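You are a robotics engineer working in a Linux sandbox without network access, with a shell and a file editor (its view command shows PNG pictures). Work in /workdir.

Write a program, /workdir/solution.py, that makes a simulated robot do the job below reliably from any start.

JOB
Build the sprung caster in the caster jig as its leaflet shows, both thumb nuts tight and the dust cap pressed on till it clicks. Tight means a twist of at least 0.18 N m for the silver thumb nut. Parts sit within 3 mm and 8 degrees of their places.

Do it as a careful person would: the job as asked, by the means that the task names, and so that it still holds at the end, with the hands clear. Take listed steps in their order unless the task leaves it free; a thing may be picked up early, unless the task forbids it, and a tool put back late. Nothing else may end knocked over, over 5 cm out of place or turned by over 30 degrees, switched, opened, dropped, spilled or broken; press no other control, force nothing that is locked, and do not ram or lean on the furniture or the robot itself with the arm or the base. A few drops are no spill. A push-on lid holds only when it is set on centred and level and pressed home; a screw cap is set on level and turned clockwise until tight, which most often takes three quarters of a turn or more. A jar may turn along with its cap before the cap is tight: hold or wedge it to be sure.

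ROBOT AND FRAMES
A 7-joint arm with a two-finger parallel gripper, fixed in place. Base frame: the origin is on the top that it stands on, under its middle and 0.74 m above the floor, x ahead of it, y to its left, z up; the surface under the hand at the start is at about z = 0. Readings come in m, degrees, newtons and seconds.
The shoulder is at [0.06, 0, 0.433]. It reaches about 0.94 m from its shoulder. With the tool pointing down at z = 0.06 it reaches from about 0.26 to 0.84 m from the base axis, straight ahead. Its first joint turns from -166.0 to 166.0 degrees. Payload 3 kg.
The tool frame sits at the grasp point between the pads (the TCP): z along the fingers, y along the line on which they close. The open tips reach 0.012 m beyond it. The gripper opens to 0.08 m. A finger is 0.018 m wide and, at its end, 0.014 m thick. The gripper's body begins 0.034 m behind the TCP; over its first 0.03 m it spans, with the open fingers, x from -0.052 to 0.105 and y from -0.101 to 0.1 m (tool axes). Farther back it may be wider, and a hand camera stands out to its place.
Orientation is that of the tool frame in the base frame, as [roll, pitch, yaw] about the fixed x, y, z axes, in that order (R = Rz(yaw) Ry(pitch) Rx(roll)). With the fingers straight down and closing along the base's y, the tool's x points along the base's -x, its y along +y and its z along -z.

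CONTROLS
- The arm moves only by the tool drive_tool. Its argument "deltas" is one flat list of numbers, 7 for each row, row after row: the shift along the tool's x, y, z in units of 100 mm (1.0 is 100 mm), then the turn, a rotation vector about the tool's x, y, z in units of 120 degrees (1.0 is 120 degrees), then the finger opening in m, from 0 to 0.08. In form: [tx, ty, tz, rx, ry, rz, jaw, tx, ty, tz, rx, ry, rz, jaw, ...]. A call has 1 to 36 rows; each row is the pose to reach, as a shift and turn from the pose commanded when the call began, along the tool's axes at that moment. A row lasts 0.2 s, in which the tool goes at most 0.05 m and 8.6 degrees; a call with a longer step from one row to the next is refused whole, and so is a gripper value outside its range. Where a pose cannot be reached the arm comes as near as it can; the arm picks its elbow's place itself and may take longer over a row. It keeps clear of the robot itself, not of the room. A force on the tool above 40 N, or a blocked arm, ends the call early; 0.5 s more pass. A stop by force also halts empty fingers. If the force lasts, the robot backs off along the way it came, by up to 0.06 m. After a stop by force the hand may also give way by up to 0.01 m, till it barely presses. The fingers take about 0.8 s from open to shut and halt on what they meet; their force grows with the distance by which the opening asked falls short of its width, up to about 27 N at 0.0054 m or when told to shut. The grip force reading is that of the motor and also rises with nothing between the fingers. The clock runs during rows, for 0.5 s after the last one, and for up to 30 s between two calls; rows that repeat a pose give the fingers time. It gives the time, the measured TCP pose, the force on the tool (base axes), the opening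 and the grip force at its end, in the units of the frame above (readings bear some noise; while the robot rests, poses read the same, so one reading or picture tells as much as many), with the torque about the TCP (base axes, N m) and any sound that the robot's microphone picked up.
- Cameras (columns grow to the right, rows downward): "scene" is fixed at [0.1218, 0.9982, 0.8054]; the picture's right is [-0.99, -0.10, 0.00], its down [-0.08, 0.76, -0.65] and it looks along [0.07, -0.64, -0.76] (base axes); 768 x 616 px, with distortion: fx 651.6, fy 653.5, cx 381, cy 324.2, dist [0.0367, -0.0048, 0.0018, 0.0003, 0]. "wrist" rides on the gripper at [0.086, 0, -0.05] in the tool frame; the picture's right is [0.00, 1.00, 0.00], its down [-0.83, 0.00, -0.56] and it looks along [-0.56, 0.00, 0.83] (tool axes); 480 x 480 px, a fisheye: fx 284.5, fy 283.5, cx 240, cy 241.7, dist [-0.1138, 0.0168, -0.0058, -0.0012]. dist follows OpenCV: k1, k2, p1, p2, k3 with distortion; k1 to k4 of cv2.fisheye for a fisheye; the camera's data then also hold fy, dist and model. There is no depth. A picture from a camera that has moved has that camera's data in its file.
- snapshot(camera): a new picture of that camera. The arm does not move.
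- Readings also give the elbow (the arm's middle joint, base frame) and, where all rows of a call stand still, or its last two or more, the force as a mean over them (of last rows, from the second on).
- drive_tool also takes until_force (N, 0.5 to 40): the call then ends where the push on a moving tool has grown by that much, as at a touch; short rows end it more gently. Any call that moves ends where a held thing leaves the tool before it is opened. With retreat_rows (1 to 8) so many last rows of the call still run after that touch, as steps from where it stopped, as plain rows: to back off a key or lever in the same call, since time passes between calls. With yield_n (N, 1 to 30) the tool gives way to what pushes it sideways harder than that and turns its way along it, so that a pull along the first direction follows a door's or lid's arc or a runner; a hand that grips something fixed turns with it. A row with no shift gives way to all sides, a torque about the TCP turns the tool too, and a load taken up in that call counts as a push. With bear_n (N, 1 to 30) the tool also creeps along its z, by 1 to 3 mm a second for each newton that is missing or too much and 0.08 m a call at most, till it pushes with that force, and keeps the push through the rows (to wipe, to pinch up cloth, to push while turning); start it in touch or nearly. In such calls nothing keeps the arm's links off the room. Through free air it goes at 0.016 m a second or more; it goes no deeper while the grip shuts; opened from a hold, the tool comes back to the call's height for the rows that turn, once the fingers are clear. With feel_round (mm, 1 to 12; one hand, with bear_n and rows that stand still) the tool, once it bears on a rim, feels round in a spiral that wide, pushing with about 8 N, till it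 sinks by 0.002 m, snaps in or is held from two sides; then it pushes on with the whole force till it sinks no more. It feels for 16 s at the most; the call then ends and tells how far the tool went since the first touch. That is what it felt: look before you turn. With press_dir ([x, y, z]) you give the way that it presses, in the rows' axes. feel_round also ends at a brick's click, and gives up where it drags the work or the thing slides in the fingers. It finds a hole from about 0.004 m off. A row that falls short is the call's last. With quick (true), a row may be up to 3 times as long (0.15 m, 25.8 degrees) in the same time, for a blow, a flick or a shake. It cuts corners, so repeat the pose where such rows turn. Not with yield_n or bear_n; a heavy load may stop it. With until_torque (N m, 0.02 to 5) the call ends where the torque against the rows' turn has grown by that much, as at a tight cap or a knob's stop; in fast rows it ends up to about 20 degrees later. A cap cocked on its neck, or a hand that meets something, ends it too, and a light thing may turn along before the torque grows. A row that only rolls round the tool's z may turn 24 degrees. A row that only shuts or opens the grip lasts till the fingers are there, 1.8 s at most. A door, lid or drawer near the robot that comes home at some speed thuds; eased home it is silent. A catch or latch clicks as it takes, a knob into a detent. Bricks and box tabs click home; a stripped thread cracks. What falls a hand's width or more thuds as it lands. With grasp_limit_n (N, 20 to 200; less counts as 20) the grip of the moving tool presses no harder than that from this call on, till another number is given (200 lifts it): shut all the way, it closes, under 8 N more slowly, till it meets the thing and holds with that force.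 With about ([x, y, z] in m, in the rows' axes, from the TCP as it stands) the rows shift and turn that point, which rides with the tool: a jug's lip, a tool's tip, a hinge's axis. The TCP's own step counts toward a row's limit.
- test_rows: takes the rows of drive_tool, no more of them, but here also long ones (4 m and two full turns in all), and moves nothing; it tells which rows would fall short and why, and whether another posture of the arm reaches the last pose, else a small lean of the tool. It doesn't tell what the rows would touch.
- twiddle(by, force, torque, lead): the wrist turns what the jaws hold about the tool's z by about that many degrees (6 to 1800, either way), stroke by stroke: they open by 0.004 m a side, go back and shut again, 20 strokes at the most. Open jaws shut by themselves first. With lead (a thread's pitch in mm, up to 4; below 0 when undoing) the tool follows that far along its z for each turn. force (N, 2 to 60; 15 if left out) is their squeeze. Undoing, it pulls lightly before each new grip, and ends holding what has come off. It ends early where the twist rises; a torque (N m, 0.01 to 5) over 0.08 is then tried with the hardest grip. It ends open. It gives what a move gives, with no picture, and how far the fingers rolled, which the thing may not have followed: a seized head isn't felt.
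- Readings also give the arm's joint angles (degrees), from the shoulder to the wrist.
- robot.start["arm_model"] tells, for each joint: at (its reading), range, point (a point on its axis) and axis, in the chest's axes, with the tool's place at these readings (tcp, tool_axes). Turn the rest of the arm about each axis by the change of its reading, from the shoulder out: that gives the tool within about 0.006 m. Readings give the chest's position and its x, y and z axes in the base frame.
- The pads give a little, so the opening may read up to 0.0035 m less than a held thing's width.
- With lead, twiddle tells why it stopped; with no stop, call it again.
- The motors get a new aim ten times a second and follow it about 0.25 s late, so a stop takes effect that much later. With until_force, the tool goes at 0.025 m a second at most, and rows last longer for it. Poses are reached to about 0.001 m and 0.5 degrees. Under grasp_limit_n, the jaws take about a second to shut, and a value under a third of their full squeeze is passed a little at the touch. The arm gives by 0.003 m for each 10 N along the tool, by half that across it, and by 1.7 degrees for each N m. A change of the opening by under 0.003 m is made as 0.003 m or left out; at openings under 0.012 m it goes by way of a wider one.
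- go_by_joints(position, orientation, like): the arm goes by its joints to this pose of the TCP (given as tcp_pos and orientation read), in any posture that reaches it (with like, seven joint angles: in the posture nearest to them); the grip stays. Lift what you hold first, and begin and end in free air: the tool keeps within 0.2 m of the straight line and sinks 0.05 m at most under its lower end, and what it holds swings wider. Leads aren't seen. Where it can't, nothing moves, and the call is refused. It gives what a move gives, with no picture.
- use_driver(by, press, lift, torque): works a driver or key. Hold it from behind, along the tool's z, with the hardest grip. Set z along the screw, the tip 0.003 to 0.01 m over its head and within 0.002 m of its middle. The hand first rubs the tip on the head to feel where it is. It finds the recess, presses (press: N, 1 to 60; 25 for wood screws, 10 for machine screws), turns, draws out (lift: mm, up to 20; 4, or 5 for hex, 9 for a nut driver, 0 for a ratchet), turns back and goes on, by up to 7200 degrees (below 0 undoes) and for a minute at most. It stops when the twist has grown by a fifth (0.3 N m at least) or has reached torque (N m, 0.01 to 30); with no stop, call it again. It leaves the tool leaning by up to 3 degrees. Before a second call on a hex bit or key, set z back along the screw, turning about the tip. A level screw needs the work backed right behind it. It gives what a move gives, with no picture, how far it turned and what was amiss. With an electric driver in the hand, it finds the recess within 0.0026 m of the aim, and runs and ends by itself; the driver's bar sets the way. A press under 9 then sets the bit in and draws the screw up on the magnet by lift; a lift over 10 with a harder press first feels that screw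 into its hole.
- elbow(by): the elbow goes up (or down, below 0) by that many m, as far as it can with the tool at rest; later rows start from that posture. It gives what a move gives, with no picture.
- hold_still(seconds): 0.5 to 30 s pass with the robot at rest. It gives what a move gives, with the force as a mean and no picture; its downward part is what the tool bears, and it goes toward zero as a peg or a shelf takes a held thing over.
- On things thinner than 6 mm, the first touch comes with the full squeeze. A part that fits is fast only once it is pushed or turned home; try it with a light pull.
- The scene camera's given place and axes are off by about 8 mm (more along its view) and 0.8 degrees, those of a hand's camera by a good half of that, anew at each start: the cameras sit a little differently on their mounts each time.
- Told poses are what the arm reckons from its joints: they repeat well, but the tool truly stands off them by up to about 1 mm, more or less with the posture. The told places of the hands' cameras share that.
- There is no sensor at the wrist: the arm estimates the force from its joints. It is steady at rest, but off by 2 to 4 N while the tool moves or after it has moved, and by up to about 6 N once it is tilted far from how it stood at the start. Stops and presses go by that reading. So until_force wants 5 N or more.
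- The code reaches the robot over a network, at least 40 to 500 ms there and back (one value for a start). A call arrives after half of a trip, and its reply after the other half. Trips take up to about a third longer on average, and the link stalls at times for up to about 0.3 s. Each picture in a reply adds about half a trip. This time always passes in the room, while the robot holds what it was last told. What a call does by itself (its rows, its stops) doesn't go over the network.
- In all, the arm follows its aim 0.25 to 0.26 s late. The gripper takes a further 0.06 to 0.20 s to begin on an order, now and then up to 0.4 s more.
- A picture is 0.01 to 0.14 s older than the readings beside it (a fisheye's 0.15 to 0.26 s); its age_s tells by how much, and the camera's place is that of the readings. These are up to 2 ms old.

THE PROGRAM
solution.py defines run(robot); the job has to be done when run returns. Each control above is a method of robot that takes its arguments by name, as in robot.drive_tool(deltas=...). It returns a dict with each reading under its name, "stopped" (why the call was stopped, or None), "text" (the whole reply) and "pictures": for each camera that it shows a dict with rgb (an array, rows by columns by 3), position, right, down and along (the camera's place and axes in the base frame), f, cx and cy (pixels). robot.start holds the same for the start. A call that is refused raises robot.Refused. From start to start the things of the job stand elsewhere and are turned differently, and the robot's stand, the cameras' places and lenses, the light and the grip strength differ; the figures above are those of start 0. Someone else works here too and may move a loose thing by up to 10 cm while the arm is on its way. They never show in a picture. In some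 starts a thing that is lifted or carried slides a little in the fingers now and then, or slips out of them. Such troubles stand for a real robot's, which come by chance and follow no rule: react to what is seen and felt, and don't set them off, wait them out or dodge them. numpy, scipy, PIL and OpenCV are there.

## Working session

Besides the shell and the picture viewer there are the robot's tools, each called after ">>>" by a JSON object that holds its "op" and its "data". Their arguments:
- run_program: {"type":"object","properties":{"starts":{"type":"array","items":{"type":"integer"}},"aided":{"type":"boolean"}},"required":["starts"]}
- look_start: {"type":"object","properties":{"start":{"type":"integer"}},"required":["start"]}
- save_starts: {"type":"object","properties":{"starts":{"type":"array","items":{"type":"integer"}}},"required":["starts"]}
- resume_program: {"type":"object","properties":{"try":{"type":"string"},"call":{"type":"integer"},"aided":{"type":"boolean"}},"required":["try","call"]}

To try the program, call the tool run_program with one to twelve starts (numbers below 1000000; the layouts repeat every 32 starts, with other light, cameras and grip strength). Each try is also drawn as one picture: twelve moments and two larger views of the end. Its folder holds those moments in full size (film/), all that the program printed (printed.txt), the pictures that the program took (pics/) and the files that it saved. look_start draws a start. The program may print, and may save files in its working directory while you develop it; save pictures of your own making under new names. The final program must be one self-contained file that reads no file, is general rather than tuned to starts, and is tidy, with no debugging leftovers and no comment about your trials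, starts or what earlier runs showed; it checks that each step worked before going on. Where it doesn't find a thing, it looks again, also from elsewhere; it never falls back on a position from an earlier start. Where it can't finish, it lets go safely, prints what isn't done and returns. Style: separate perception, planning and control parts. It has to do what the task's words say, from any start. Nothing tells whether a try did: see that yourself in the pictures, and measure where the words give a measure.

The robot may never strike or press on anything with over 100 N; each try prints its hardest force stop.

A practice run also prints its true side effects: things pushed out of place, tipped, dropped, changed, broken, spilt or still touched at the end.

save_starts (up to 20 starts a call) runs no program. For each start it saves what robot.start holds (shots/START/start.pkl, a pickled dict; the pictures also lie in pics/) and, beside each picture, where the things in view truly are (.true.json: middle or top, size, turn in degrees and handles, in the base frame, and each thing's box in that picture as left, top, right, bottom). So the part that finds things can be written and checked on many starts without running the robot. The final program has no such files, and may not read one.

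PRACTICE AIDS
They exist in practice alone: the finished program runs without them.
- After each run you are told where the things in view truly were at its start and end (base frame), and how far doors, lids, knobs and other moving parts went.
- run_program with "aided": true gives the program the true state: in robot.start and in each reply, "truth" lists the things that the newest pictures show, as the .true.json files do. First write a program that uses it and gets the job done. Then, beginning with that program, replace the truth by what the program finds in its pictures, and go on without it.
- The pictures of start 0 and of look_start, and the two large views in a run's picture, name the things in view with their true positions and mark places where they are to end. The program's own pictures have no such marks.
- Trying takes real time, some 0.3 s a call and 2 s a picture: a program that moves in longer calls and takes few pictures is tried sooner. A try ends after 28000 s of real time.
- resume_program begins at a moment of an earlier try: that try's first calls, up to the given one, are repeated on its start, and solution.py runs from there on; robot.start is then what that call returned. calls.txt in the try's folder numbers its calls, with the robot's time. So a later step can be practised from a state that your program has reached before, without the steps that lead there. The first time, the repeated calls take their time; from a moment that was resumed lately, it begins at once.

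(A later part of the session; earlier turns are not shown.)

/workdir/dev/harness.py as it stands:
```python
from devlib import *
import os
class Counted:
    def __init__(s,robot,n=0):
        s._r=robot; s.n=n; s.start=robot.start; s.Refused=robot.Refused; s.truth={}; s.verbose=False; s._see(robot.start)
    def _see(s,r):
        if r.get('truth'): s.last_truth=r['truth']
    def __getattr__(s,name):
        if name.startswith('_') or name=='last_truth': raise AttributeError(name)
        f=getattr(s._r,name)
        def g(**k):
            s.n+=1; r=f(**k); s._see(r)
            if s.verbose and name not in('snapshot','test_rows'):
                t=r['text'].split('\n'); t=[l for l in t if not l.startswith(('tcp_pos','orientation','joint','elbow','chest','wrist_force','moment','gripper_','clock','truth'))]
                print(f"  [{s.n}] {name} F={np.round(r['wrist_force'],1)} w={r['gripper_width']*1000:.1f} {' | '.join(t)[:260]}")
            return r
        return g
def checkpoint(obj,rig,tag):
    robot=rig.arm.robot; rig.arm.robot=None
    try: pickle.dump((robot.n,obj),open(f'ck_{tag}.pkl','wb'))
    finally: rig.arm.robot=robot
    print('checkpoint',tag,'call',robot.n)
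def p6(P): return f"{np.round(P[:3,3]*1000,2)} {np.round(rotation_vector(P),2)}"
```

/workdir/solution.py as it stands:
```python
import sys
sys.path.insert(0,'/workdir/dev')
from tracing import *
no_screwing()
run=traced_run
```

```bash
cd /workdir/src; cat 65_grips.py
```

```text
# =============================================================================
# Planning: how to take hold of a part and where to let go of it
# =============================================================================

# For round parts: the width, the height on the axis where the pads meet it, and how far that spot
# may lie beyond the TCP, the best first (mm).
ROUND_GRIPS = {
    "spacer": (14.2, 0, (8, 10)), "bearing": (21.2, 0, (8, 10, 11.5)), "tube": (12.5, 0, (7, 9, 10.5)),
    "wheel": (57.4, 0, (5, 7)), "bumper": (21.2, 8, (2, 6, 9)), "nut": (25.2, 3, (5, 7, 9)),
    "barrel": (31.4, 0, (3, 6)), "cap": (31.2, 3.5, (3, 6)),
}
# For the studded leg and the crown: the width, the spot between the pads, the headings of the lines they may close on, the depths, a cost.
OTHER_GRIPS = {
    "studded leg": [(72.2, (31.0, 9.0, 42), [16.2], (0, 8), 0), (34.5, (64.9, 5.0, 38), [102.5], (0, 5), 1)]
                   + [(7.7, (*stud, 45), range(0, 180, 15), (0,), 4) for stud in (AXLE, PIVOT)],
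    "crown": [(30.0, (22, 0, 28), [90], (5, 0), 0)],
}
CROWN_LENGTHWISE = (57.8, (14, 0, 39), [0], (3, 8), 3)
# On a thin plate the fingers go this much lower than planned, and may touch what it lies on.
SINK = {"plain leg": 1.3 * MM}
HOVER = 0.05


class Grip:
    """A way to hold a part: the tool's pose in the part's frame. Grips of one style differ only by a turn about a round part's axis."""

    def __init__(self, tool, width, cost, style, wide=None):
        self.tool, self.width, self.cost, self.style = tool, width * MM, cost, style
        self.wide = wide or min(self.width + 0.012, 0.08)
        self.loose = wide or min(self.width + 0.006, 0.08)


def pinches(width, spot, closing, depths, cost, name):
    """The grips that close on a spot along that heading, with the hand pitched in any way."""
    return [Grip(hand_pose(np.array(spot) * MM, closing - 90, pitch) @ shift(z=-depth * MM), width, cost + 0.3 * order,
                 (name, pitch, depth)) for pitch in range(-170, 181, 10) for order, depth in enumerate(depths)]


def listed_grips(entries):
    return [grip for width, spot, closings, depths, cost in entries for closing in closings for flip in (0, 180)
            for grip in pinches(width, spot, closing + flip, depths, cost, (spot, closing + flip))]


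def by_corners(grips_, aside):
    """The same grips with the hand that many mm to either side, so that the pads' corners reach down to the floor."""
    return [Grip(grip.tool @ shift(x=side * MM), grip.width / MM, grip.cost, (side, *grip.style))
            for side in (-aside, aside) for grip in grips_]


def plate_grips(spots, depths, cost=0, aside=0):
    """Grips across a leg's plate, so many mm from the axle. It tapers, and squirts out if it is met by the pads' very tips."""
    def bites(tool):
        leading_corner = apply(tool, (0.009 * np.sign(tool[0, 0]), 0, FINGER_TIP))
        return tool[0, 2] < 0.01 or (tool[0, 2] < 0.7 and (leading_corner[2] - 0.003) * np.sign(tool[2, 2]) > -0.0012)

    found = listed_grips([(37.15 + 0.344 * x - aside / 4, (x, 0.096 * x, 3), [95.5], depths, cost + abs(x - 33) / 6) for x in spots])
    return [grip for grip in (by_corners(found, aside) if aside else found) if bites(grip.tool)]


@lru_cache(None)
def proper_grips(kind):
    """The grips in which a part can be put into its seat."""
    if kind == "plain leg":
        return plate_grips((33, 24, 42), (6, 8, 10.6))
    if kind not in ROUND:
        return listed_grips(OTHER_GRIPS[kind])
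    width, height, depths = ROUND_GRIPS[kind]
    length = np.ptp(SHAPES[kind].points[:, 2]) / MM
    across = [grip for closing in range(0, 360, 15) for grip in pinches(width, (0, 0, height), closing, depths, 0, "across")]
    endways = [Grip(turn("x", side) @ grip.tool, length, grip.cost, ("endways", side, grip.style[2]))
               for side in (-90, 90) for grip in pinches(length, (0, 0, 0), 90, depths, 1, None)]
    return across + endways


@lru_cache(None)
def grips(kind):
    """Every grip on this kind of part, with those that serve only to fetch it or to turn it over."""
    makeshift = []
    if kind == "studded leg":
        makeshift = plate_grips((33,), (6, 8, 10.6), 3)
    if kind == "plain leg":
        makeshift = plate_grips((15, 51, 3, -3), (4, 6, 8, 10.6)) + plate_grips((33, 24, 42), (11.5,), 5, aside=8)
    if kind == "crown":
        makeshift = listed_grips([CROWN_LENGTHWISE])
    if kind == "nut":
        width, height, _ = ROUND_GRIPS[kind]
        makeshift = by_corners([grip for closing in range(0, 360, 15)
                                for grip in pinches(width, (0, 0, height), closing, (11,), 1, "across")], 6)
    return proper_grips(kind) + makeshift


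def way_in(tools):
    """The upward direction along which the open fingers pass on both sides of a part."""
    return unit(UP - tools[..., :3, 1] * tools[..., 2:3, 1])


def awkwardness(kinematics, tools, most_lean=65):
    """A cost for leaning and twisting the hand; infinite where it would lean too far."""
    lean, roll = angle_between(tools[:, :3, 2], -UP), np.abs(90 - angle_between(tools[:, :3, 1], UP))
    twist = kinematics.twist(tools)
    cost = lean / 15 + roll / 10 + np.abs(twist - 25) / 200 + np.maximum(np.abs(twist - 45) - 115, 0) / 15
    return np.where((lean < most_lean) & (roll < 32), cost, np.inf)


def rate_approach(kinematics, obstacles, tools, openings, costs, ways=None, length=HOVER, most_lean=65):
    """Add to the costs of these poses, which the hand comes to from that far along their ways; infinite where it can't."""
    costs = costs + awkwardness(kinematics, tools, most_lean)
    openings = np.broadcast_to(openings, len(tools))
    ways = length * (way_in(tools) if ways is None else np.broadcast_to(ways, (len(tools), 3)))
    trials = [(TIGHT, share, np.inf) for share in (0, 0.2, 0.45, 0.7, 1)] + [(FAIR, 0, 2.0), (ROOMY, 0, 0.6)]
    for margin, share, penalty in trials:
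        left = np.isfinite(costs)
        room = obstacles.headroom(moved(tools[left], ways[left] * share), openings[left], margin)
        costs[left] += np.where(room < -1e-4, penalty, 0)
    for share in (0, 1):
        left = np.isfinite(costs)
        costs[left] += obstacles.strain(kinematics, moved(tools[left], ways[left] * share)) / 2
    return costs


class RoughGrips:
    """Grips by the very edges of the pads, with the hand askew, which still do to fetch a round part out of a corner."""

    def __init__(self, kinematics, obstacles, thing):
        self.kinematics, self.obstacles, self.thing = kinematics, obstacles, thing
        self.width = ROUND_GRIPS[thing.kind][0]
        corners = thing.shape.corners()
        widest = corners[np.hypot(corners[:, 0], corners[:, 1]) > (self.width / 2 - 1) * MM, 2]
        self.band = np.arange(widest.min(), widest.max(), 0.5 * MM)

    def _tools(self, trials):
        """A trial is the hand's facing, pitch and roll, and the x and z of the part's middle in the tool's frame."""
        tools = np.tile(pose(self.thing.middle), (len(trials), 1, 1))
        tools[:, :3, :3] = Rotation.from_euler("ZYX", trials[:, :3], degrees=True).as_matrix() @ hand_pose((0, 0, 0), 0)[:3, :3]
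        return moved(tools, -tools[:, :3, 0] * trials[:, 3:4] - tools[:, :3, 2] * trials[:, 4:5])

    def _purchase(self, tools):
        """How long a line each pad has on the part's side, the shorter of the two, and how far askew they meet it."""
        axis, closing = self.thing.pose[:3, 2], tools[:, :3, 1]
        side = unit(closing - np.outer(closing @ axis, axis)) * self.width * MM / 2
        lines = apply(self.thing.pose, np.outer(self.band, UP)) + np.stack([side, -side], 1)[:, :, None]
        x, _, z = np.einsum("nsbj,njk->knsb", lines - tools[:, None, None, :3, 3], tools[:, :3, :3])
        on_pad = (np.abs(x) < 0.007) & (-0.005 < z) & (z < 0.0115)
        return on_pad.sum(2).min(1) * 0.5 * MM, np.abs(90 - angle_between(closing, axis))

    def _opening(self, skew):
        return np.minimum(self.width * MM + 0.008 + 0.003 * np.round(skew / 15), 0.08)

    def _rate(self, trials):
        """The trials' costs, and by how much the hand would have to be higher."""
        tools = self._tools(trials)
        purchase, skew = self._purchase(tools)
        costs = awkwardness(self.kinematics, tools) / 2 + skew / 10 + 0.015 / np.clip(purchase, 1e-9, 0.008)
        costs[(purchase < 0.003) | (skew > 30)] = np.inf
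        lack = np.zeros(len(tools))
        for margin, height in ((CLOSE, 0), (CLOSE, 0.02), (CLOSE, HOVER), (TIGHT, 0), (FAIR, 0)):
            left = np.isfinite(costs) & (lack < 0.02)
            poses = moved(tools[left], way_in(tools[left]) * height)
            shortfall = np.maximum(-self.obstacles.headroom(poses, self._opening(skew[left]), margin), 0)
            if margin == CLOSE:
                lack[left] = np.maximum(lack[left], shortfall)
            else:
                costs[left] += shortfall > 0
        for height in (0, HOVER):
            left = np.isfinite(costs) & (lack < 0.02)
            costs[left] += self.obstacles.strain(self.kinematics, moved(tools[left], way_in(tools[left]) * height)) / 2
        return np.where(lack < 0.02, costs + 2 * lack / MM, np.inf), lack

    def search(self):
        """The best grips that a few rounds of random trials turn up."""
        random = np.random.default_rng(len(self.thing.failed_grips))
        low, high = np.array([[0, -60, -30, -0.012, 0], [360, 60, 30, 0.012, 0.01 + self.thing.shape.radius]])
        trials = random.uniform(low, high, (40000, 5))
        for spread in (0.04, 0.03, 0.02, 0.01, 0.01):
            best = trials[cheapest(self._rate(trials)[0])[:60]]
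            if len(best) == 0:
                return []
            trials = np.vstack([best, np.repeat(best, 30, 0) + random.normal(0, spread, (30 * len(best), 5)) * (high - low)])
        costs, lack = self._rate(trials)
        tools = self._tools(trials[cheapest(np.where(lack > 0, np.inf, costs))[::20]])
        return [Grip(inverse(self.thing.pose) @ tool, self.width, 0, "rough", opening)
                for tool, opening in zip(tools, self._opening(self._purchase(tools)[1]))]


class Plan:
    """A grip, the part's pose as that grip reckons it, and goals for the part, the best first.

    A goal is a pose and how far before it the hand must stop. The pose is in the frame of the
    part's seat or, if the plan only parks the part on the bench, in the base frame.
    """

    def __init__(self, where, grip, goals, parks=False):
        self.where, self.grip, self.goals, self.parks = where, grip, goals, parks


class GripPlanner:
    """Plans the moving of one part to its seat, by way of a free place on the bench if need be."""

    def __init__(self, kinematics, bench, thing, seat):
        self.kinematics, self.bench, self.thing, self.seat = kinematics, bench, thing, seat
        self.others = Obstacles(bench, (thing,))

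    @cached_property
    def picks(self):
        """The cost, the part's pose and the grip for every way to take the part, the best first."""
        options = [(where, grip) for where in alike_poses(self.thing.kind, self.thing.pose) for grip in grips(self.thing.kind)]
        tools = np.array([where @ grip.tool for where, grip in options])
        costs = np.array([grip.cost for _, grip in options])
        for failed in self.thing.failed_grips:
            costs += 3 * (np.abs(tools - failed)[:, :3, 1:3].max((1, 2)) < 0.4)
        costs = rate_approach(self.kinematics, Obstacles(self.bench), tools, [grip.wide for _, grip in options], costs)
        return [(costs[k], *options[k]) for k in cheapest(costs)]

    @property
    def difficulty(self):
        overhung = self.others.overhang(apply(self.thing.pose, self.thing.shape.points))
        return self.picks[0][0] + 3 * overhung if self.picks else np.inf

    def _seatings(self, styles):
        """For each of these styles of grip, the cost, the grip and the shortfall of every way to seat the part, the best first."""
        home, way = self.bench.home(self.seat)
        options = [grip for grip in proper_grips(self.thing.kind) if grip.style in styles and (home @ grip.tool)[2, 2] < -0.6
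                   and (self.thing.kind != "nut" or grip.style[:2] == ("across", 0))]
        if not options:
            return {}
        tools, loose = home @ np.array([grip.tool for grip in options]), [grip.loose for grip in options]
        rooms = [self.others.headroom(tools, opening, TIGHT) for opening in (loose, [grip.width + 0.002 for grip in options])]
        short = -np.min(rooms, 0, initial=0)
        costs = np.where(short <= self.seat.drop + 1e-4, short / 0.02, np.inf)
        short[short < 0.001] = 0
        tools = moved(tools, np.outer(short, UP))
        costs = rate_approach(self.kinematics, self.others, tools, loose, costs, way, self.seat.lead + 0.012)
        seatings = {}
        for k in cheapest(costs):
            seatings.setdefault(options[k].style, []).append((costs[k], options[k], short[k]))
        return seatings

    def direct(self):
        """Plans that bring the part straight to its seat, the best first."""
        seatings = self._seatings({grip.style for _, _, grip in self.picks})
        picks = [pick for pick in self.picks if pick[2].style in seatings]
        for _, where, grip in sorted(picks, key=lambda pick: pick[0] + seatings[pick[2].style][0][0]):
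            yield Plan(where, grip, [(alike.tool @ inverse(grip.tool), short) for _, alike, short in seatings[grip.style]])

    @cached_property
    def _free_places(self):
        """Places on the bare bench, well within reach, the roomiest first."""
        spacing = 0.005
        grid = np.stack(np.meshgrid(np.arange(-0.44, 0.56, spacing), np.arange(BENCH_FRONT, 0.3, spacing), [0]), -1)[:, :, 0]
        places = apply(self.bench.jig, grid) * [1, 1, 0]
        heights = np.pad(self.others.relief(BARE).under(places)[1:-1, 1:-1], 1, constant_values=0.01)
        heights[distance(places, self.bench.jig[:3, 3]) < 0.07] = 0.1
        for origin in self.bench.hauled_from.values():
            heights[distance(places, origin[:3, 3]) < 0.15] = 0.02
        gap, gap_to_tall = (ndimage.distance_transform_edt(heights <= limit) * spacing for limit in (0, 0.035))
        merit = np.minimum(gap, 0.07) + np.minimum(gap_to_tall, 0.13) - 0.1 * distance(places, self.bench.jig[:3, 3])
        radius = distance(places[..., :2], self.kinematics.shoulder[:2])
        merit[(radius < 0.33) | (radius > 0.64) | (gap < self.thing.shape.radius + 0.015)] = -np.inf
        chosen = []
        while len(chosen) < 10 and np.isfinite(merit.max()):
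            chosen.append(places.reshape(-1, 3)[merit.argmax()])
            merit[distance(places, chosen[-1]) < 0.04] = -np.inf
        return chosen

    def _parkings(self, grip, held):
        """Goals that stand the part on the bench tilted as it is in the pose "held", the best first."""
        held = turn("z", -heading(-(held @ grip.tool)[:3, 0])) @ held
        outline = apply(held, self.thing.shape.points)
        held = moved(held, [*-outline.mean(0)[:2], -outline[:, 2].min()])
        short = max(TIGHT[1] - apply(held @ grip.tool, hand_points(round(grip.wide, 3)))[:, 2].min(), 0)
        if short > 0.003 or not self._free_places:
            return []
        facings = np.arange(-90, 181, 30)
        targets = np.array([pose(place) @ turn("z", self.kinematics.bearing(place) + facing) @ held
                            for place in self._free_places for facing in facings])
        costs = np.repeat(np.arange(len(self._free_places)) * 0.3, len(facings))
        tools = moved(targets @ grip.tool, short * UP)
        costs = rate_approach(self.kinematics, self.others, tools, grip.wide, costs, UP, most_lean=85)
        return [(targets[k], short) for k in cheapest(costs)]

    def _tilts(self, grip):
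        """Poses of the held part for setting it down, each with a cost for how it would topple and come to lie."""
        wanted, options = self.bench.home(self.seat)[0][2, :3], []
        for pitch in range(-60, 81, 10):
            held = hand_pose((0, 0, 0), 0, pitch) @ inverse(grip.tool)
            rest = settled(self.thing.kind, held[2, :3])
            amiss, fall = (tilt_between(self.thing.kind, rest, other) for other in (wanted, held[2, :3]))
            options.append((amiss / 10 + fall / 8 + abs(pitch) / 60 + 3 * (abs(pitch - 5) > 60), held))
        return sorted(options, key=lambda option: option[0])

    def by_parking(self):
        """Plans that set the part down again, within easy reach and as near to the right way up as can be."""
        best_of_style = {grip.style: (cost, where, grip) for cost, where, grip in reversed(self.picks)}
        options = [(cost + more, where, grip, held) for cost, where, grip in best_of_style.values()
                   for more, held in self._tilts(grip)]
        for _, where, grip, held in sorted(options, key=lambda option: option[0]):
            goals = self._parkings(grip, held)
            if goals:
                yield Plan(where, grip, goals, parks=True)

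    def by_rough_grip(self):
        """Plans that take the part as best they can and set it down in the open, tilted as it now is."""
        where = self.thing.pose
        for grip in RoughGrips(self.kinematics, self.others, self.thing).search() if self.thing.kind in ROUND else []:
            goals = self._parkings(grip, where)
            if goals:
                yield Plan(where, grip, goals, parks=True)

    def tamping_tools(self):
        """Upright poses of the tool with the fingertips on the seated ring, the best first."""
        top = apply(self.bench.home(self.seat)[0], UP * self.seat.top)
        tools = np.array([hand_pose(top + UP * FINGER_TIP, facing) for facing in range(0, 360, 15)])
        return tools[cheapest(rate_approach(self.kinematics, self.others, moved(tools, 0.003 * UP), 0.02, 0.0))]

    def resting_places(self, grip):
        """Goals for setting down the part that is held so."""
        return next(filter(None, (self._parkings(grip, held) for _, held in self._tilts(grip))), [])
```

```bash
cd /workdir/src; cat 67_hauls.py 70_arm.py 75_rig.py
```

```text
# =============================================================================
# Planning: pulling a kitting board to where a part on it can be reached, and back
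# =============================================================================

class Haul:
    """The grip on a board's peg or rail, and the board's motions (in the base frame) that follow from the hand's shifts."""

    def __init__(self, grip, shifts, motions):
        self.grip, self.shifts, self.motions = grip, shifts, motions


class HaulPlanner:
    """A rail holds the board's heading. About a peg it swivels, and swings after the hand like a trailer."""

    STEP, MOST_STEPS, MOST_TURN, FRICTION_RADIUS = 0.015, 14, 50, 0.119

    def __init__(self, kinematics, bench, board):
        self.kinematics, self.bench, self.board = kinematics, bench, board
        self.cargo = [board] + bench.riders(board)
        self.others = Obstacles(bench, self.cargo)
        self.origin = bench.hauled_from.get(board.kind, board.pose)
        points = [apply(t.pose, t.shape.points) for t in self.cargo[1:]]
        edge = np.column_stack([divided(board.shape.bodies[0][1][:96:24, :2], [60]), np.zeros(240)])
        self.outline = np.vstack([apply(board.pose, edge)] + [p[::5] for p in points])
        self.ground = Relief(bench.jig, self.others.solids, 0.004, 0, self.outline[:, 2].max() + 0.003)

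    def _handles(self):
        """For each peg and rail that the hand can take: its place, the best grips and their costs, and how it steers the board."""
        pegs = [((*peg, 12), 12, range(0, 360, 15), True) for peg in PEGS[self.board.kind]]
        rails = [((x, y, 12), 8, (0, 180), False) for x in RAILS[self.board.kind] for y in (-95, -55)]
        for spot, width, closings, swivels in pegs + rails:
            options = [Grip(moved(hand_pose(np.array(spot) * MM, closing - 90, pitch) @ shift(z=-FINGER_TIP),
                                  UP * 0.0093 * abs(np.sin(np.radians(pitch)))), width, 0, "handle")
                       for closing in closings for pitch in (0, -15, 15, -25, 25)]
            tools = self.board.pose @ np.array([grip.tool for grip in options])
            costs = rate_approach(self.kinematics, Obstacles(self.bench), tools, options[0].wide, 0.0)
            best = cheapest(costs)[:12]
            lever = np.hypot(*spot[:2]) * MM
            if len(best):
                steering = 1 / (lever + self.FRICTION_RADIUS ** 2 / lever) if swivels else 0.0
                yield apply(self.board.pose, np.array(spot) * MM), [options[k] for k in best], costs[best], steering

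    @staticmethod
    def _motions(handle, states):
        """A state is the handle's shift in x and y and the board's turn about it (radians)."""
        motions = np.tile(np.eye(4), (len(states), 1, 1))
        motions[:, :3, :3] = Rotation.from_rotvec(np.outer(states[:, 2], UP)).as_matrix()
        return moved(motions, handle + states * [1, 1, 0] - motions[:, :3, :3] @ handle)

    def _hits(self, motions):
        points = self.outline @ motions[:, :3, :3].transpose(0, 2, 1) + motions[:, None, :3, 3]
        return (self.ground.under(points) > 0).sum(1)

    def strayed(self, motions):
        """How far the board would be from where it first lay, and by how many degrees it would be turned."""
        poses = inverse(self.origin) @ motions @ self.board.pose
        return np.linalg.norm(poses[..., :3, 3], axis=-1), np.abs(heading(poses[..., :3, 0]))

    @property
    def is_astray(self):
        gap, angle = self.strayed(np.eye(4))
        return gap > 0.03 or angle > 15

    def _ways(self, handle, tools, opening, steering):
        """Ever longer clear ways as rows of states, and for each of them which of the tool poses can follow it."""
        ways, usable, seen = np.zeros((1, 1, 3)), np.ones((1, len(tools)), bool), set()
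        hits, steps = self._hits(np.eye(4)[None]), circle(self.STEP, count=16)
        for _ in range(self.MOST_STEPS):
            parent = np.repeat(np.arange(len(ways)), len(steps))
            step, states = np.tile(steps, (len(ways), 1)), ways[parent, -1]
            lever = unit(self._motions(handle, states)[:, :2, :2] @ (handle - self.board.pose[:3, 3])[:2])
            states = states + np.column_stack([step, steering * (lever[:, 0] * step[:, 1] - lever[:, 1] * step[:, 0])])
            motions = self._motions(handle, states)
            new_hits = self._hits(motions)
            cells = [tuple(cell) for cell in np.round(states / [0.008, 0.008, 0.05])]
            free = np.flatnonzero((new_hits <= hits[parent]) & (self.strayed(motions)[1] < self.MOST_TURN))
            fresh = np.array(list({cells[k]: k for k in free if cells[k] not in seen}.values()), int)
            seen.update(cells[k] for k in fresh)
            hands = moved(np.broadcast_to(tools, (len(fresh), *tools.shape)), states[fresh, None] * [1, 1, 0])
            usable = usable[parent[fresh]] & (self.others.headroom(hands, opening, FAIR) > 0).reshape(-1, len(tools))
            fresh, usable = fresh[usable.any(1)], usable[usable.any(1)]
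            if len(fresh) == 0:
                return
            ways, hits = np.concatenate([ways[parent[fresh]], states[fresh, None]], 1), new_hits[fresh]
            yield ways, usable

    def _hauls(self, rate):
        """Hauls, the best first; rate gives a cost for each of the board's motions."""
        options = []
        for handle, grips_, grip_costs, steering in self._handles():
            tools = self.board.pose @ np.array([grip.tool for grip in grips_])
            for ways, usable in self._ways(handle, tools, grips_[0].wide, steering):
                effort = 0.3 * ways.shape[1]
                if options and effort + grip_costs[0] / 2 > min(option[0] for option in options):
                    break
                costs = rate(self._motions(handle, ways[:, -1]))[:, None] + np.where(usable, grip_costs / 2 + effort, np.inf)
                rows, columns = np.unravel_index(cheapest(costs.ravel())[:60], costs.shape)
                strain = self.others.strain(self.kinematics, moved(tools[columns], ways[rows, -1] * [1, 1, 0]))
                options += [(costs[r, c] + more / 2, Haul(grips_[c], ways[r] * [1, 1, 0], self._motions(handle, ways[r])))
                            for r, c, more in zip(rows, columns, strain) if np.isfinite(more)]
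        return [haul for _, haul in sorted(options, key=lambda option: option[0])]

    def uncovering(self, thing):
        """Hauls after which the hand can take this part off the board."""
        options = [(where @ grip.tool, grip) for where in alike_poses(thing.kind, thing.pose) for grip in grips(thing.kind)]
        tools, wide = np.array([tool for tool, _ in options]), np.array([grip.wide for _, grip in options])
        free = np.flatnonzero(angle_between(tools[:, :3, 2], -UP) < 42)
        free = free[Obstacles(self.bench, only=self.cargo).headroom(tools[free], wide[free], TIGHT) > -1e-4]
        free = free[np.argsort([options[k][1].cost for k in free], kind="stable")]
        free = free[np.unique(np.round(tools[free, :3, :3].reshape(-1, 9) * 2.5), axis=0, return_index=True)[1]]

        def rate(motions):
            costs = rate_approach(self.kinematics, self.others, (motions[:, None] @ tools[free]).reshape(-1, 4, 4),
                                  np.tile(wide[free], len(motions)), 0.0)
            return costs.reshape(len(motions), -1).min(1, initial=np.inf)

        return self._hauls(rate)

    def returning(self):
        """Hauls that bring the board nearer to where it first lay."""
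        def rate(motions):
            costs, now = (gap / 0.01 + angle / 8 for gap, angle in (self.strayed(motions), self.strayed(np.eye(4))))
            return np.where(costs < now - 0.5, costs, np.inf)

        return self._hauls(rate)


# =============================================================================
# Control: moving the arm and the gripper
# =============================================================================

class Setback(Exception):
    """A step didn't work, but may be tried again."""


class Slip(Setback):
    """The part has left the fingers."""


class Impasse(Exception):
    """To go on would do harm."""


class Arm:
    """The robot's controls in terms of poses in the base frame."""

    MAX_ROWS = 36

    def __init__(self, robot):
        self.robot = robot
        self.kinematics = Kinematics(robot.start)
        self.clicked = False
        self._note(robot.start)
        self.aim = self.tool
        self.jaw = float(np.clip(self.width, 0, 0.08))

    def _note(self, reading):
        self.reading = reading
        self.tool = measured_pose(reading)
        self.width = reading["gripper_width"]
        self.force = np.array(reading["wrist_force"])
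        self.twisting = float(self.tool[:3, 2] @ reading["moment"])
        self.joints = np.radians(reading["joint angles"])
        self.clicked |= any(sound in str(reading.get("heard")) for sound in ("snap", "click"))
        return reading

    def act(self, control, **arguments):
        """Call a control that moves the arm by itself."""
        reading = self._note(getattr(self.robot, control)(**arguments))
        self.aim = self.tool
        return reading

    def picture(self, camera):
        return self.robot.snapshot(camera=camera)["pictures"][camera]

    def _deltas(self, path):
        deltas, turned = [], np.zeros(3)
        for step in (inverse(self.aim) @ p for p in path):
            short_way = rotation_vector(step)
            turned = min((short_way, short_way - 360 * unit(short_way)), key=lambda way: distance(way, turned))
            deltas += [*(step[:3, 3] * 10), *(turned / 120), self.jaw]
        return [float(value) for value in deltas]

    def drive(self, path, **options):
        """Go through these poses, one a row. Returns why the arm stopped early, or None."""
        for first in range(0, len(path), self.MAX_ROWS):
            rows = path[first:first + self.MAX_ROWS]
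            reading = self._note(self.robot.drive_tool(deltas=self._deltas(rows), **options))
            gap = inverse(rows[-1]) @ self.tool
            astray = np.linalg.norm(gap[:3, 3]) > 0.012 or np.linalg.norm(rotation_vector(gap)) > 4
            if reading["stopped"] or astray or "bear_n" in options:
                self.aim = self.tool
                return reading["stopped"] or ("fell short" if astray and "bear_n" not in options else None)
            self.aim = rows[-1]
        return None

    def can_drive(self, path):
        """Ask the robot whether it would get through these poses."""
        picked = np.unique(np.linspace(0, len(path) - 1, min(len(path), 30)).round().astype(int))
        try:
            reply = self.robot.test_rows(deltas=self._deltas([path[k] for k in picked]))
        except self.robot.Refused:
            return True
        return "would fall short" not in reply["text"]

    def change_posture(self, joints):
        """Take up these joint angles, which leave the tool where it is."""
        try:
            self.act("go_by_joints", position=list(self.reading["tcp_pos"]), orientation=list(self.reading["orientation"]),
                     like=np.degrees(joints).tolist())
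        except self.robot.Refused:
            self.act("elbow", by=0.3)

    def move(self, target, speed=0.15, rest=0, **options):
        return self.drive(line(self.aim, target, speed) + [target] * rest, **options)

    def grip(self, opening, **options):
        """Set the fingers' opening and wait for them."""
        self.jaw = float(np.clip(opening, 0, 0.08))
        self.drive([self.aim] * 3, **options)
        return self.width


class Rig:
    """The arm with its cameras, moving about the bench without touching anything."""

    def __init__(self, robot):
        self.arm = Arm(robot)
        self.router = Router(self.arm.kinematics)
        self.correction = np.eye(4)
        self.bench = None
        self.held, self.in_hand = None, None

    @property
    def opening(self):
        return max(self.arm.jaw, self.arm.width)

    def obstacles(self):
        return Obstacles(self.bench, (self.held,))

    def headroom(self, tools):
        return self.obstacles().headroom(tools, self.opening, WIDE, self.load())

    def load(self):
        return None if self.held is None else apply(self.in_hand, self.held.shape.points)

    def snap(self):
        """A picture from where the hand is."""
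        view = hand_view(self.arm.picture("wrist"), self.arm.tool, self.arm.width, self.correction)
        if self.bench is not None:
            view.blockers += self.bench.blockers()
        return view

    def _straighten(self, may_rise):
        """Bring the elbow and the wrist back to their plain posture if they have wandered. Tells whether it did."""
        arm, kinematics = self.arm, self.arm.kinematics
        for rise in (0, 0.04, 0.08, 0.14) if may_rise else (0,):
            plain = kinematics.solve(moved(arm.aim, rise * UP))[0]
            if not (np.abs(plain - arm.joints)[[2, 4]] > np.radians([15, 30] if may_rise else [25, 50])).any():
                continue
            swaying = kinematics.chain(np.linspace(arm.joints, kinematics.solve(arm.aim)[0] if rise else plain, 9))[0]
            if np.isfinite(swaying).all() and self.headroom(moved(swaying, rise * UP)).min() > 0.01:
                if rise:
                    arm.move(moved(arm.aim, rise * UP), rest=1)
                arm.change_posture(plain)
                return True
        return False

    def travel(self, goal, onward=()):
        """Go to the goal, if there is a clear way from which the arm could also go onward. Tells whether it went."""
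        arm = self.arm
        if self.held is None:
            self._straighten(may_rise=False)
        for last_try in (False, True):
            paths = list(islice(self.router.routes(self.obstacles(), arm.aim, goal, self.opening, self.load()), 3))
            for path in paths:
                if arm.can_drive(path + list(onward)):
                    stop = arm.drive(path + [goal] * 2)
                    if stop:
                        raise Setback(f"the arm stopped on its way: {stop}")
                    return True
            if last_try or not paths or not self._straighten(may_rise=True):
                return False

    def look(self, point, facing=None, range_=0.17, slant=10.0):
        """A picture of the point from the best place that the hand can get to."""
        facing = heading(-self.arm.aim[:3, 0]) if facing is None else facing
        for tool in self.router.viewpoints(self.obstacles(), point, facing, range_, slant, self.opening)[:10]:
            if self.travel(tool):
                return self.snap()
        raise Setback("there is no place to look from")

    def sweep(self, points, range_):
        """Pictures, one after the other, that between them show nearly all of these points."""
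        enough = 0.01 * len(points)
        while len(points) > enough:
            lookouts = self.router.lookouts(self.obstacles(), self.arm.aim, points, range_, self.opening)
            seen = next((seen for tool, seen in lookouts[:10] if seen.sum() > enough / 2 and self.travel(tool)), None)
            if seen is None:
                return
            points = points[~seen]
            yield self.snap()

    def calibrate(self):
        """Look at the jig from several sides, to learn its pose and how the hand's camera sits. Tells whether that worked."""
        top = apply(self.bench.jig, [0, 0, JIG_TOP * MM])
        bearing = self.arm.kinematics.bearing(top)
        views = []
        for twist, pitch, slant, range_ in ((0, 0, 20, 0.2), (-70, -15, 40, 0.19), (-70, 25, 0, 0.17), (0, 25, 10, 0.16),
                                            (20, -15, 45, 0.2), (80, 20, 5, 0.17), (120, 0, 25, 0.18)):
            tool = looking_at(top, bearing + twist, pitch, slant, range_)
            if self.headroom(tool)[0] > 0 and self.travel(tool):
                views.append(self.snap())
        if len(views) < 4:
            return False
        correction, jig, support = calibrate(views, self.bench.jig)
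        if support > 0.5:
            self.correction, self.bench.jig = correction, jig
        return support > 0.5
```

```bash
cd /workdir; nproc; free -g; ls -d runs/04[0-4]*; grep -l twiddle runs/*/calls.txt | tail; for d in $(grep -l twiddle runs/04*/calls.txt | tail -2); do echo $d; grep -n -B1 -A1 twiddle $d | cut -c1-150 | head -30; tail -1 $d | cut -c1-100; done; cat dev/tracing.py dev/build.py dev/header.txt
```

```text
2
               total        used        free      shared  buff/cache   available
Mem:               3           0           3           0           0           3
Swap:              0           0           0
runs/040_start193
runs/040_start195
runs/040_start196
runs/040_start200
runs/040_start210
runs/040_start216
runs/041_start197
runs/041_start201
runs/041_start213
runs/041_start214
runs/041_start218
runs/041_start220
runs/042_start30
runs/043_start225
runs/043_start227
runs/043_start228
runs/043_start242
runs/043_start245
runs/043_start247
runs/043_start248
runs/043_start254
runs/044_start254
runs/041_start218/calls.txt
runs/041_start220/calls.txt
runs/043_start225/calls.txt
runs/043_start227/calls.txt
runs/043_start228/calls.txt
runs/043_start242/calls.txt
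runs/043_start245/calls.txt
runs/043_start247/calls.txt
runs/043_start248/calls.txt
runs/044_start254/calls.txt
runs/043_start248/calls.txt
575-575 949.0 s drive_tool
576:576 1000.2 s twiddle
577:577 1052.3 s twiddle
578:578 1104.9 s twiddle
579-579 1105.0 s snapshot
580:580 1117.8 s twiddle
581-581 1117.9 s snapshot
582:582 1140.9 s twiddle
583-583 1141.0 s snapshot
584:584 1156.5 s twiddle
585-585 1156.7 s snapshot
699 1317.0 s drive_tool
runs/044_start254/calls.txt
516-516 824.4 s drive_tool
517:517 876.0 s twiddle
518:518 928.0 s twiddle
519:519 987.0 s twiddle
520-520 987.9 s drive_tool
533 1006.0 s drive_tool
"""dev only: logs what the job does, saves views and checkpoints"""
import lib
from harness import *
import traceback,resource
import ctypes; _c=ctypes.CDLL("libc.so.6"); _c.mallopt(-3,1<<20); _c.mallopt(-1,8<<20)
LOG=[]; STATE={}
T0=time.time()
def log(*a):
    R=STATE['R']; print(f"[{R.n} t{STATE['rig'].arm.reading['clock']:.0f}]",*a,file=STATE['f'],flush=True)
def mm(v): return np.round(np.asarray(v)*1000,1)
def dp(A,B,shape=None):
    m=np.zeros(3) if shape is None else shape.middle
    return f"d{mm(apply(B,m)-apply(A,m))} r{np.round(rotation_vector(B@inverse(A)),1)}"
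def tru(kind,near):
    c=[t for t in getattr(STATE['R'],'last_truth',[]) if KINDS.get(t['name'])==kind]
    if not c: return ''
    t=min(c,key=lambda t:distance(t['centre'],near)); return f" TRUE{mm(t['centre']-near)} tilt {t['tilt']}"
def wrap(owner,name,after=None,before=None):
    f=getattr(owner,name)
    def g(*a,**k):
        b=before(*a,**k) if before else None
        t=time.time()
        try: r=f(*a,**k)
        except Setback as e:
            if after: log(name,'!!',e)
            raise
        if after:
            m=after(r,b,*a,**k)
            if m is not None: log(name,m,f'({time.time()-t:.0f}s)' if time.time()-t>8 else '')
        return r
    setattr(owner,name,g)
def vn(views): return 'v'+','.join(str(getattr(v,'number','?')) for v in views)
def snapped(v,b,rig):
    v.number=STATE['R'].n; point=STATE.pop('point',None)
    pickle.dump(dict(tool=v.tool,width=rig.arm.width,corr=rig.correction,point=point,jig=rig.bench and rig.bench.jig,colour=rig.bench and rig.bench.colour,
        held=rig.held and rig.held.kind,in_hand=rig.in_hand,things=rig.bench and [(t.kind,t.pose,t.seat and t.seat.name,t is rig.held) for t in rig.bench.things]),open(f'v{v.number:03d}.pkl','wb'))
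def unblocked(v):
    import copy; v=copy.copy(v); v.blockers=v.blockers[:-1]; return v
def no_screwing(names=("axle nut","pivot nut")):
    """dev: leave the nuts on top of their studs, to save real time"""
    real=Handler.screw; Handler.screw=lambda h,s:True if s.name in names else real(h,s)
    for s in SEATS:
        if s.name in names and s.bottom: s.place=moved(s.place,UP*s.bottom); s.lead-=s.bottom; s.bottom=0.
def install():
    if STATE.get('installed'): return
    STATE['installed']=1
    wrap(Rig,'snap',snapped)
    wrap(Rig,'look',None,lambda rig,point,*a,**k:STATE.update(point=point))
    wrap(Rig,'calibrate',lambda r,b,rig:f'{r} {p6(rig.correction)}')
    wrap(Rig,'travel',lambda r,b,rig,goal,onward=():None if r else f'NO WAY to {mm(goal[:3,3])} twist {rig.arm.kinematics.twist(goal):.0f} lean {angle_between(goal[:3,2],-UP):.0f}')
    real_test=Counted.__getattr__
    def spy(s,name):
        f=real_test(s,name)
        if name!='test_rows': return f
        def g(**k):
            r=f(**k)
            if 'would fall short' in r['text']: log('test_rows',np.degrees(STATE['rig'].arm.joints).round(),len(k['deltas'])//7,r['text'][18:170])
            return r
        return g
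    Counted.__getattr__=spy
    wrap(Arm,'change_posture',lambda r,b,arm,j:f'{b} -> {np.degrees(arm.joints).round()}',lambda arm,j:np.degrees(arm.joints).round())
    wrap(Arm,'drive',lambda r,b,arm,path,**k:None if not r and not arm.reading.get('heard') else f"{str(r)[:70]} F{arm.force} w{arm.width*1000:.1f} {k} {arm.reading.get('heard') or ''} {[l for l in arm.reading['text'].splitlines() if 'hardest' in l]}")
    wrap(Arm,'act',lambda r,b,arm,c,**k:f"{c} {r.get('fingers rolled')} {r['stopped']} z{arm.tool[2,3]*1000:.1f} j7 {np.degrees(arm.joints[6]):.0f} {r.get('heard') or ''}")
    wrap(lib,'take_stock',lambda r,b,bench,views:vn(views)+' '+'; '.join(f'{t.kind} {mm(t.middle)}{tru(t.kind,t.middle)}' for t in bench.things if t.holder is None and t.seat is None))
    wrap(lib,'sightings',lambda r,b,bench,views,kind,area:f"{kind} {[(round(float(s.merit),2),mm(s.middle).round().tolist()) for s in r]}")
    wrap(lib,'track',lambda r,b,t,views,*a:f"{t.kind} {vn(views)} {r} {dp(b,t.pose,t.shape)} s{support_for(t.shape,views[-1],t.pose):.2f}{tru(t.kind,t.middle)}",lambda t,*a:t.pose)
    wrap(Scout,'inspect',lambda r,b,s,t:f"{t.kind} {r and vn(r)} {dp(b,t.pose,t.shape)} at {mm(t.middle)} tilt {angle_between(t.pose[:3,2],UP):.0f} steady {t.steady} s{r and round(fit(t.shape,r,t.pose,(.1,)*6,(2,))[1],2)}{tru(t.kind,t.middle)}",lambda s,t:t.pose)
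    wrap(lib,'track_assembly',lambda r,b,bench,view,seat:f"{vn([view])} {dp(b,bench.pose_of(seat.host))} {STATE.pop('sup','')}",lambda bench,view,seat:(STATE.pop('sup',''),bench.pose_of(seat.host))[1])
    wrap(lib,'track_together',lambda r,b,*a:STATE.update(sup=STATE.get('sup','')+str(r)[0]))
    wrap(Handler,'_feel',lambda r,b,h,seat:f"{r} gap {h._gap(seat)*1000:.1f} {dp(b,h.arm.tool)} "+' | '.join(l for l in h.arm.reading['text'].splitlines() if not l.startswith(('tcp_pos','orientation','joint','elbow','chest','moment','gripper_','clock','truth')))[:300],lambda h,s:h.arm.tool)
    wrap(lib,'track_in_hand',lambda r,b,shape,view,ih,sp:None if sp[0]!=1 else f"{vn([view])} {dp(ih,r[0],shape)} s{r[1]:.2f}"+tru(STATE['rig'].held.kind,apply(view.tool@r[0],shape.middle)))
    wrap(lib,'gap_in_seat',lambda r,b,bench,views,seat:f"{seat.name} {vn(views)} gap {r[0]*1000:.1f} {dp(bench.home(seat)[0],r[1])} s{r[2]:.2f}{tru(seat.kind,apply(r[1],SHAPES[seat.kind].middle))}")
    wrap(Handler,'grasp',lambda r,b,h,t,g,v:f"{t.kind} {r} style {g.style} w{h.arm.width*1000:.1f} twist {h.arm.kinematics.twist(h.arm.tool):.0f} lean {angle_between(h.arm.tool[:3,2],-UP):.0f}")
    wrap(Handler,'push',lambda r,b,h,seat:f"{seat.name} {r} gap {h._gap(seat)*1000:.1f} short {h.short*1000:.0f} twist {h.arm.kinematics.twist(h.arm.tool):.0f} F{h.arm.force}")
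    wrap(Handler,'tamp',lambda r,b,h,t:f'{r*1000:.1f} of {len(t)}')
    wrap(Handler,'park',lambda r,b,h,*a:'done')
    wrap(Handler,'_tighten',lambda r,b,h:f'{r:.3f} now {h.arm.twisting:.3f}')
    wrap(Handler,'haul',lambda r,b,h,bd,hl:f'{bd.kind} {r} w{hl.grip.width*1000:.0f} plan {mm(hl.shifts[-1])} {dp(b,bd.pose)}',lambda h,bd,hl:bd.pose)
    wrap(lib,'track_board',lambda r,b,bench,v,bd:f'{bd.kind} {vn([v])} {r} {dp(b,bd.pose)}',lambda bench,v,bd:bd.pose)
    wrap(Handler,'_look_at_load',lambda r,b,h:f"{vn([r])} {dp(b,h.rig.in_hand,h.rig.held.shape)} s{support_for(h.rig.held.shape,unblocked(r),r.tool@h.rig.in_hand):.2f}",lambda h:h.rig.in_hand)
    wrap(Handler,'_check_hold',lambda *a:None)
    wrap(Handler,'_descend',lambda r,b,h,tool,**k:f'lag {mm((h.arm.tool-tool)[:3,3])} aim {mm((h.arm.aim-tool)[:3,3])} F{h.arm.force}')
    wrap(Obstacles,'way_out',lambda r,b,o,tool,*a:None if r is None else dp(tool,r))
    def ck(job,seat):
        try: pickle.dump((R.n,job,SEATS),open(f'ck{SEATS.index(seat):02d}.pkl','wb'))
        finally: job.rig.arm.robot=R
    def budget(scout,kind):
        STATE['searches']=STATE.get('searches',0)+1
        if STATE['searches']>6: raise RuntimeError('too many searches')
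    wrap(Scout,'search',lambda r,b,s,k:k,budget)
    wrap(Job,'fill',lambda *a:None,ck)
    wrap(Job,'_make_way',lambda *a:'done'); wrap(Job,'_put_aside',lambda r,b,j,t:f'{t.kind} {r}')
def begin(robot,job=None,n=0):
    install(); R=STATE['R']=Counted(robot,n); STATE['f']=open('log.txt','a')
    if job is None: job=Job(R)
    job.rig.arm.robot=R; STATE['rig']=job.rig
    return job
def traced_run(robot):
    t0=time.time(); job=begin(robot); Job.__init__=lambda s,r:s.__dict__.update(job.__dict__)
    try: lib.run(STATE['R'])
    except Exception: log(traceback.format_exc()); print(traceback.format_exc()[-300:])
    log('END'); print(f'real {time.time()-t0:.0f}s cpu {time.process_time():.0f}s')
def resumed(robot,path):
    n,job,seats=pickle.load(open(path,'rb')); SEATS[:]=seats
    for t in job.rig.bench.things: t.shape=SHAPES[t.kind]
    return begin(robot,job,n)
def probing():
    """dev (aided): log the nut's true turn against the twist asked for"""
    def yaw(h):
        h.rig.snap(); c=[t for t in STATE['R'].last_truth if 'nut' in t['name']]
        t=min(c,key=lambda t:distance(t['centre'],h.arm.tool[:3,3])); return f"yaw {t['yaw']} z{t['centre'][2]}"
    def screw(h,seat):
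        arm=h.arm
        for _ in range(6):
            arm.act("twiddle", by=720, force=25, torque=0.22, lead=1.25)
            if arm.reading['stopped']: break
        log('PROBE first',yaw(h))
        for T in (0.22,0.3,0.4):
            arm.act("twiddle", by=60, force=25, torque=T, lead=1.25); log('PROBE twiddle',T,arm.reading.get('fingers rolled'),arm.reading['stopped'],yaw(h))
        for T in (0.3,0.6):
            arm.jaw, wrist = arm.width, np.degrees(arm.joints[6])
            arm.move(arm.aim @ turn("z", min(wrist, 50) - wrist)); m0=arm.twisting
            arm.grip(0); m1=arm.twisting; a=arm.tool
            stop=arm.drive([arm.aim @ turn("z", a) for a in range(2, 31, 2)], until_torque=T); m2=arm.twisting
            r=rotation_vector(inverse(a)@arm.tool)[2]; gf=arm.reading['gripper_force']
            arm.grip(h.grip.loose); log('PROBE hard',T,f'turned {r:.1f} stop {bool(stop)} m {m0:.2f} {m1:.2f} {m2:.2f} {arm.twisting:.2f} gf {gf}',yaw(h))
        arm.grip(0); ms=[arm.twisting]
        for k in range(5): arm.drive([arm.aim @ turn("z", a) for a in (1,2,3)]); ms.append(arm.twisting)
        arm.grip(h.grip.loose); log('PROBE steps',np.round(ms+[arm.twisting],2),yaw(h))
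        return True
    Handler.screw=screw
"""python build.py [dev|noscrew|final]: write /workdir/solution.py"""
import glob,sys
mode=sys.argv[1]
if mode=='final':
    text=open('/workdir/dev/header.txt').read()+''.join(open(f).read() for f in sorted(glob.glob('/workdir/src/*.py')))
else:
    text="import sys\nsys.path.insert(0,'/workdir/dev')\nfrom tracing import *\n"+{'noscrew':"no_screwing()\n",'probe':"probing()\nno_screwing(['pivot nut'])\n",'onenut':"no_screwing(['pivot nut'])\n"}.get(mode,"")+"run=traced_run\n"
open('/workdir/solution.py','w').write(text)
"""Builds the sprung caster in the caster jig, in the order of its leaflet.

Perception lays shapes of the jig, the boards and the parts on the edges in the cameras' pictures.
Planning chooses grips, routes and places to look from over a height map of the bench.
Control takes each part to its seat, feels it home and looks at the result before it goes on.
"""
```

```bash
cd /workdir; for d in runs/045*; do echo $d $(stat -c %y $d/log.txt | cut -c12-19) $(wc -l < $d/calls.txt) $(tail -1 $d/calls.txt | cut -c1-40) $(tail -1 $d/log.txt | cut -c1-60); done; cat dev/ed.py dev/ckj.py dev/res.py dev/lg dev/vw.py
```

```text
runs/045_start256 23:00:17 824 824 1259.5 s drive_tool [824 t1260] END
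runs/045_start258 22:52:42 454 454 827.6 s drive_tool [454 t828] END
runs/045_start261 22:53:06 558 558 800.3 s drive_tool [558 t800] END
runs/045_start262 22:50:59 486 486 739.8 s drive_tool [490 t740] END
runs/045_start263 22:51:36 426 426 695.0 s drive_tool [426 t695] END
runs/045_start265 22:47:22 353 353 648.0 s drive_tool [353 t648] END
runs/045_start267 22:53:25 498 498 890.9 s drive_tool [498 t891] END
runs/045_start268 22:52:18 524 524 861.2 s drive_tool [524 t861] END
runs/045_start269 22:51:07 446 446 776.8 s drive_tool [446 t777] END
runs/045_start270 22:52:06 468 468 758.5 s drive_tool [468 t758] END
runs/045_start271 22:49:51 447 447 638.9 s drive_tool [447 t639] END
runs/045_start272 23:08:56 857 857 1265.6 s drive_tool [857 t1266] END
import glob
def ed(prefix,*pairs):
    p=glob.glob(f'/workdir/src/{prefix}*')[0] if prefix[0].isdigit() else prefix; s=open(p).read()
    for a,b in zip(pairs[::2],pairs[1::2]):
        assert s.count(a)==1,(s.count(a),a[:80]); s=s.replace(a,b)
    open(p,'w').write(s)
def cut(prefix,first,last,new):
    """replace from the start of `first` up to (not including) `last`; last=None: to the end"""
    p=glob.glob(f'/workdir/src/{prefix}*')[0]; s=open(p).read(); assert s.count(first)==1,first
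    i=s.index(first); j=len(s) if last is None else s.index(last,i+1); open(p,'w').write(s[:i]+new+s[j:])
from vw import *
def job_at(run,k):
    n,job,seats=pickle.load(open(f'/workdir/runs/{run}/ck{k:02d}.pkl','rb')); SEATS[:]=seats
    for t in job.rig.bench.things: t.shape=SHAPES[t.kind]
    return job
"""python res.py RUN FIRST LAST [noscrew]: solution.py that goes on from a checkpoint; prints the call to resume at"""
import sys,pickle
run,first,last=sys.argv[1],int(sys.argv[2]),int(sys.argv[3])
ck=f'/workdir/runs/{run}/ck{first:02d}.pkl'
open('/workdir/solution.py','w').write(f'''import sys
sys.path.insert(0,'/workdir/dev')
from tracing import *
def run(robot):
    job=resumed(robot,{ck!r})
    fresh={{}}; exec(open('/workdir/src/45_seats.py').read(),vars(lib).copy(),fresh)
    for s,f in zip(SEATS,fresh['SEATS']): s.__dict__.update(f.__dict__)
    {'no_screwing()' if 'noscrew' in sys.argv else ''}
    try:
        for seat in SEATS[{first}:{last}+1]:
            job.fill(seat); job.put_boards_back()
        print('done')
    except Exception: log(traceback.format_exc()); print(traceback.format_exc()[-300:])
    job.stand_down(); log('END')
''')
import lib
print('call',pickle.load(open(ck,'rb'))[0])
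#!/bin/bash
# lg RUN FROM [N]: condensed log
f=/workdir/runs/$1/log.txt
sed -n "/$2/,\$p" $f | grep -v -e go_by -e change_posture | sed -e 's/stopped in row \([0-9]*\): the force on the tool changed by as much as was aske[^F]*/force@\1 /' -e 's/  */ /g' -e 's/\[ /[/g' -e 's/ \]/]/g' -e 's/ tilt 0//g' -e 's/\[\]//' | uniq -f2 | cut -c1-${W:-170} | head -${3:-40}
"""dev: load traced views.  python vw.py RUN n n n ... -> dev/v.png crops with model overlay"""
from devlib import *
def rundir(r): return glob.glob(f'/workdir/runs/{r}')[0] if '_' in r else r
def tv(run,n):
    d=rundir(run); m=pickle.load(open(f'{d}/v{n:03d}.pkl','rb'))
    num=lambda f:int(''.join(c for c in f.split('/')[-1] if c.isdigit()))
    back=sorted(map(num,glob.glob(d+'/v*.pkl')))[::-1].index(n); f=sorted(glob.glob(d+'/pics/*_wrist.json'),key=num)[::-1][back]
    p=json.load(open(f)); p['rgb']=cv2.imread(f[:-4]+'png')[:,:,::-1].copy()
    v=hand_view(p,m['tool'],m['width'],m['corr']); v.meta=m; v.number=n
    if m['jig'] is not None:
        b=Bench(m['jig']); b.colour=m['colour']
        for k,P,seat,held in m['things']:
            t=Thing(k,P); t.seat=next((s for s in SEATS if s.name==seat),None); b.things.append(t)
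            if held: v.held=t
        v.bench=b; v.blockers+=b.blockers()
    return v
def crop(v,point,size=120,sc=3,items=(),gamma=.7):
    if items: return draw(v,items,size,sc,centre=v.project(point),gamma=gamma)
    o=v.project(point)-size/2; M=np.array([[sc,0,-o[0]*sc],[0,sc,-o[1]*sc]],float)
    im=cv2.warpAffine(np.ascontiguousarray(v.rgb[:,:,::-1]),M,(int(size*sc),int(size*sc)),flags=cv2.INTER_CUBIC)
    return (255*(im/255.)**gamma).astype(np.uint8)
def save(ims,n): cv2.imwrite('/workdir/dev/v.png',mont(ims,n))
if __name__=='__main__':
    size=int(sys.argv[1]); ims=[]
    for a in sys.argv[2:]:
        if '_' in a: run=a; continue
        v=tv(run,int(a)); p=v.meta['point']
        if p is None: p=apply(v.tool,[0,0,.012])
        ims.append(crop(v,p,size,360/size)); cv2.putText(ims[-1],a,(4,14),0,.5,(0,255,255),1)
    save(ims,min(len(ims),4))
```

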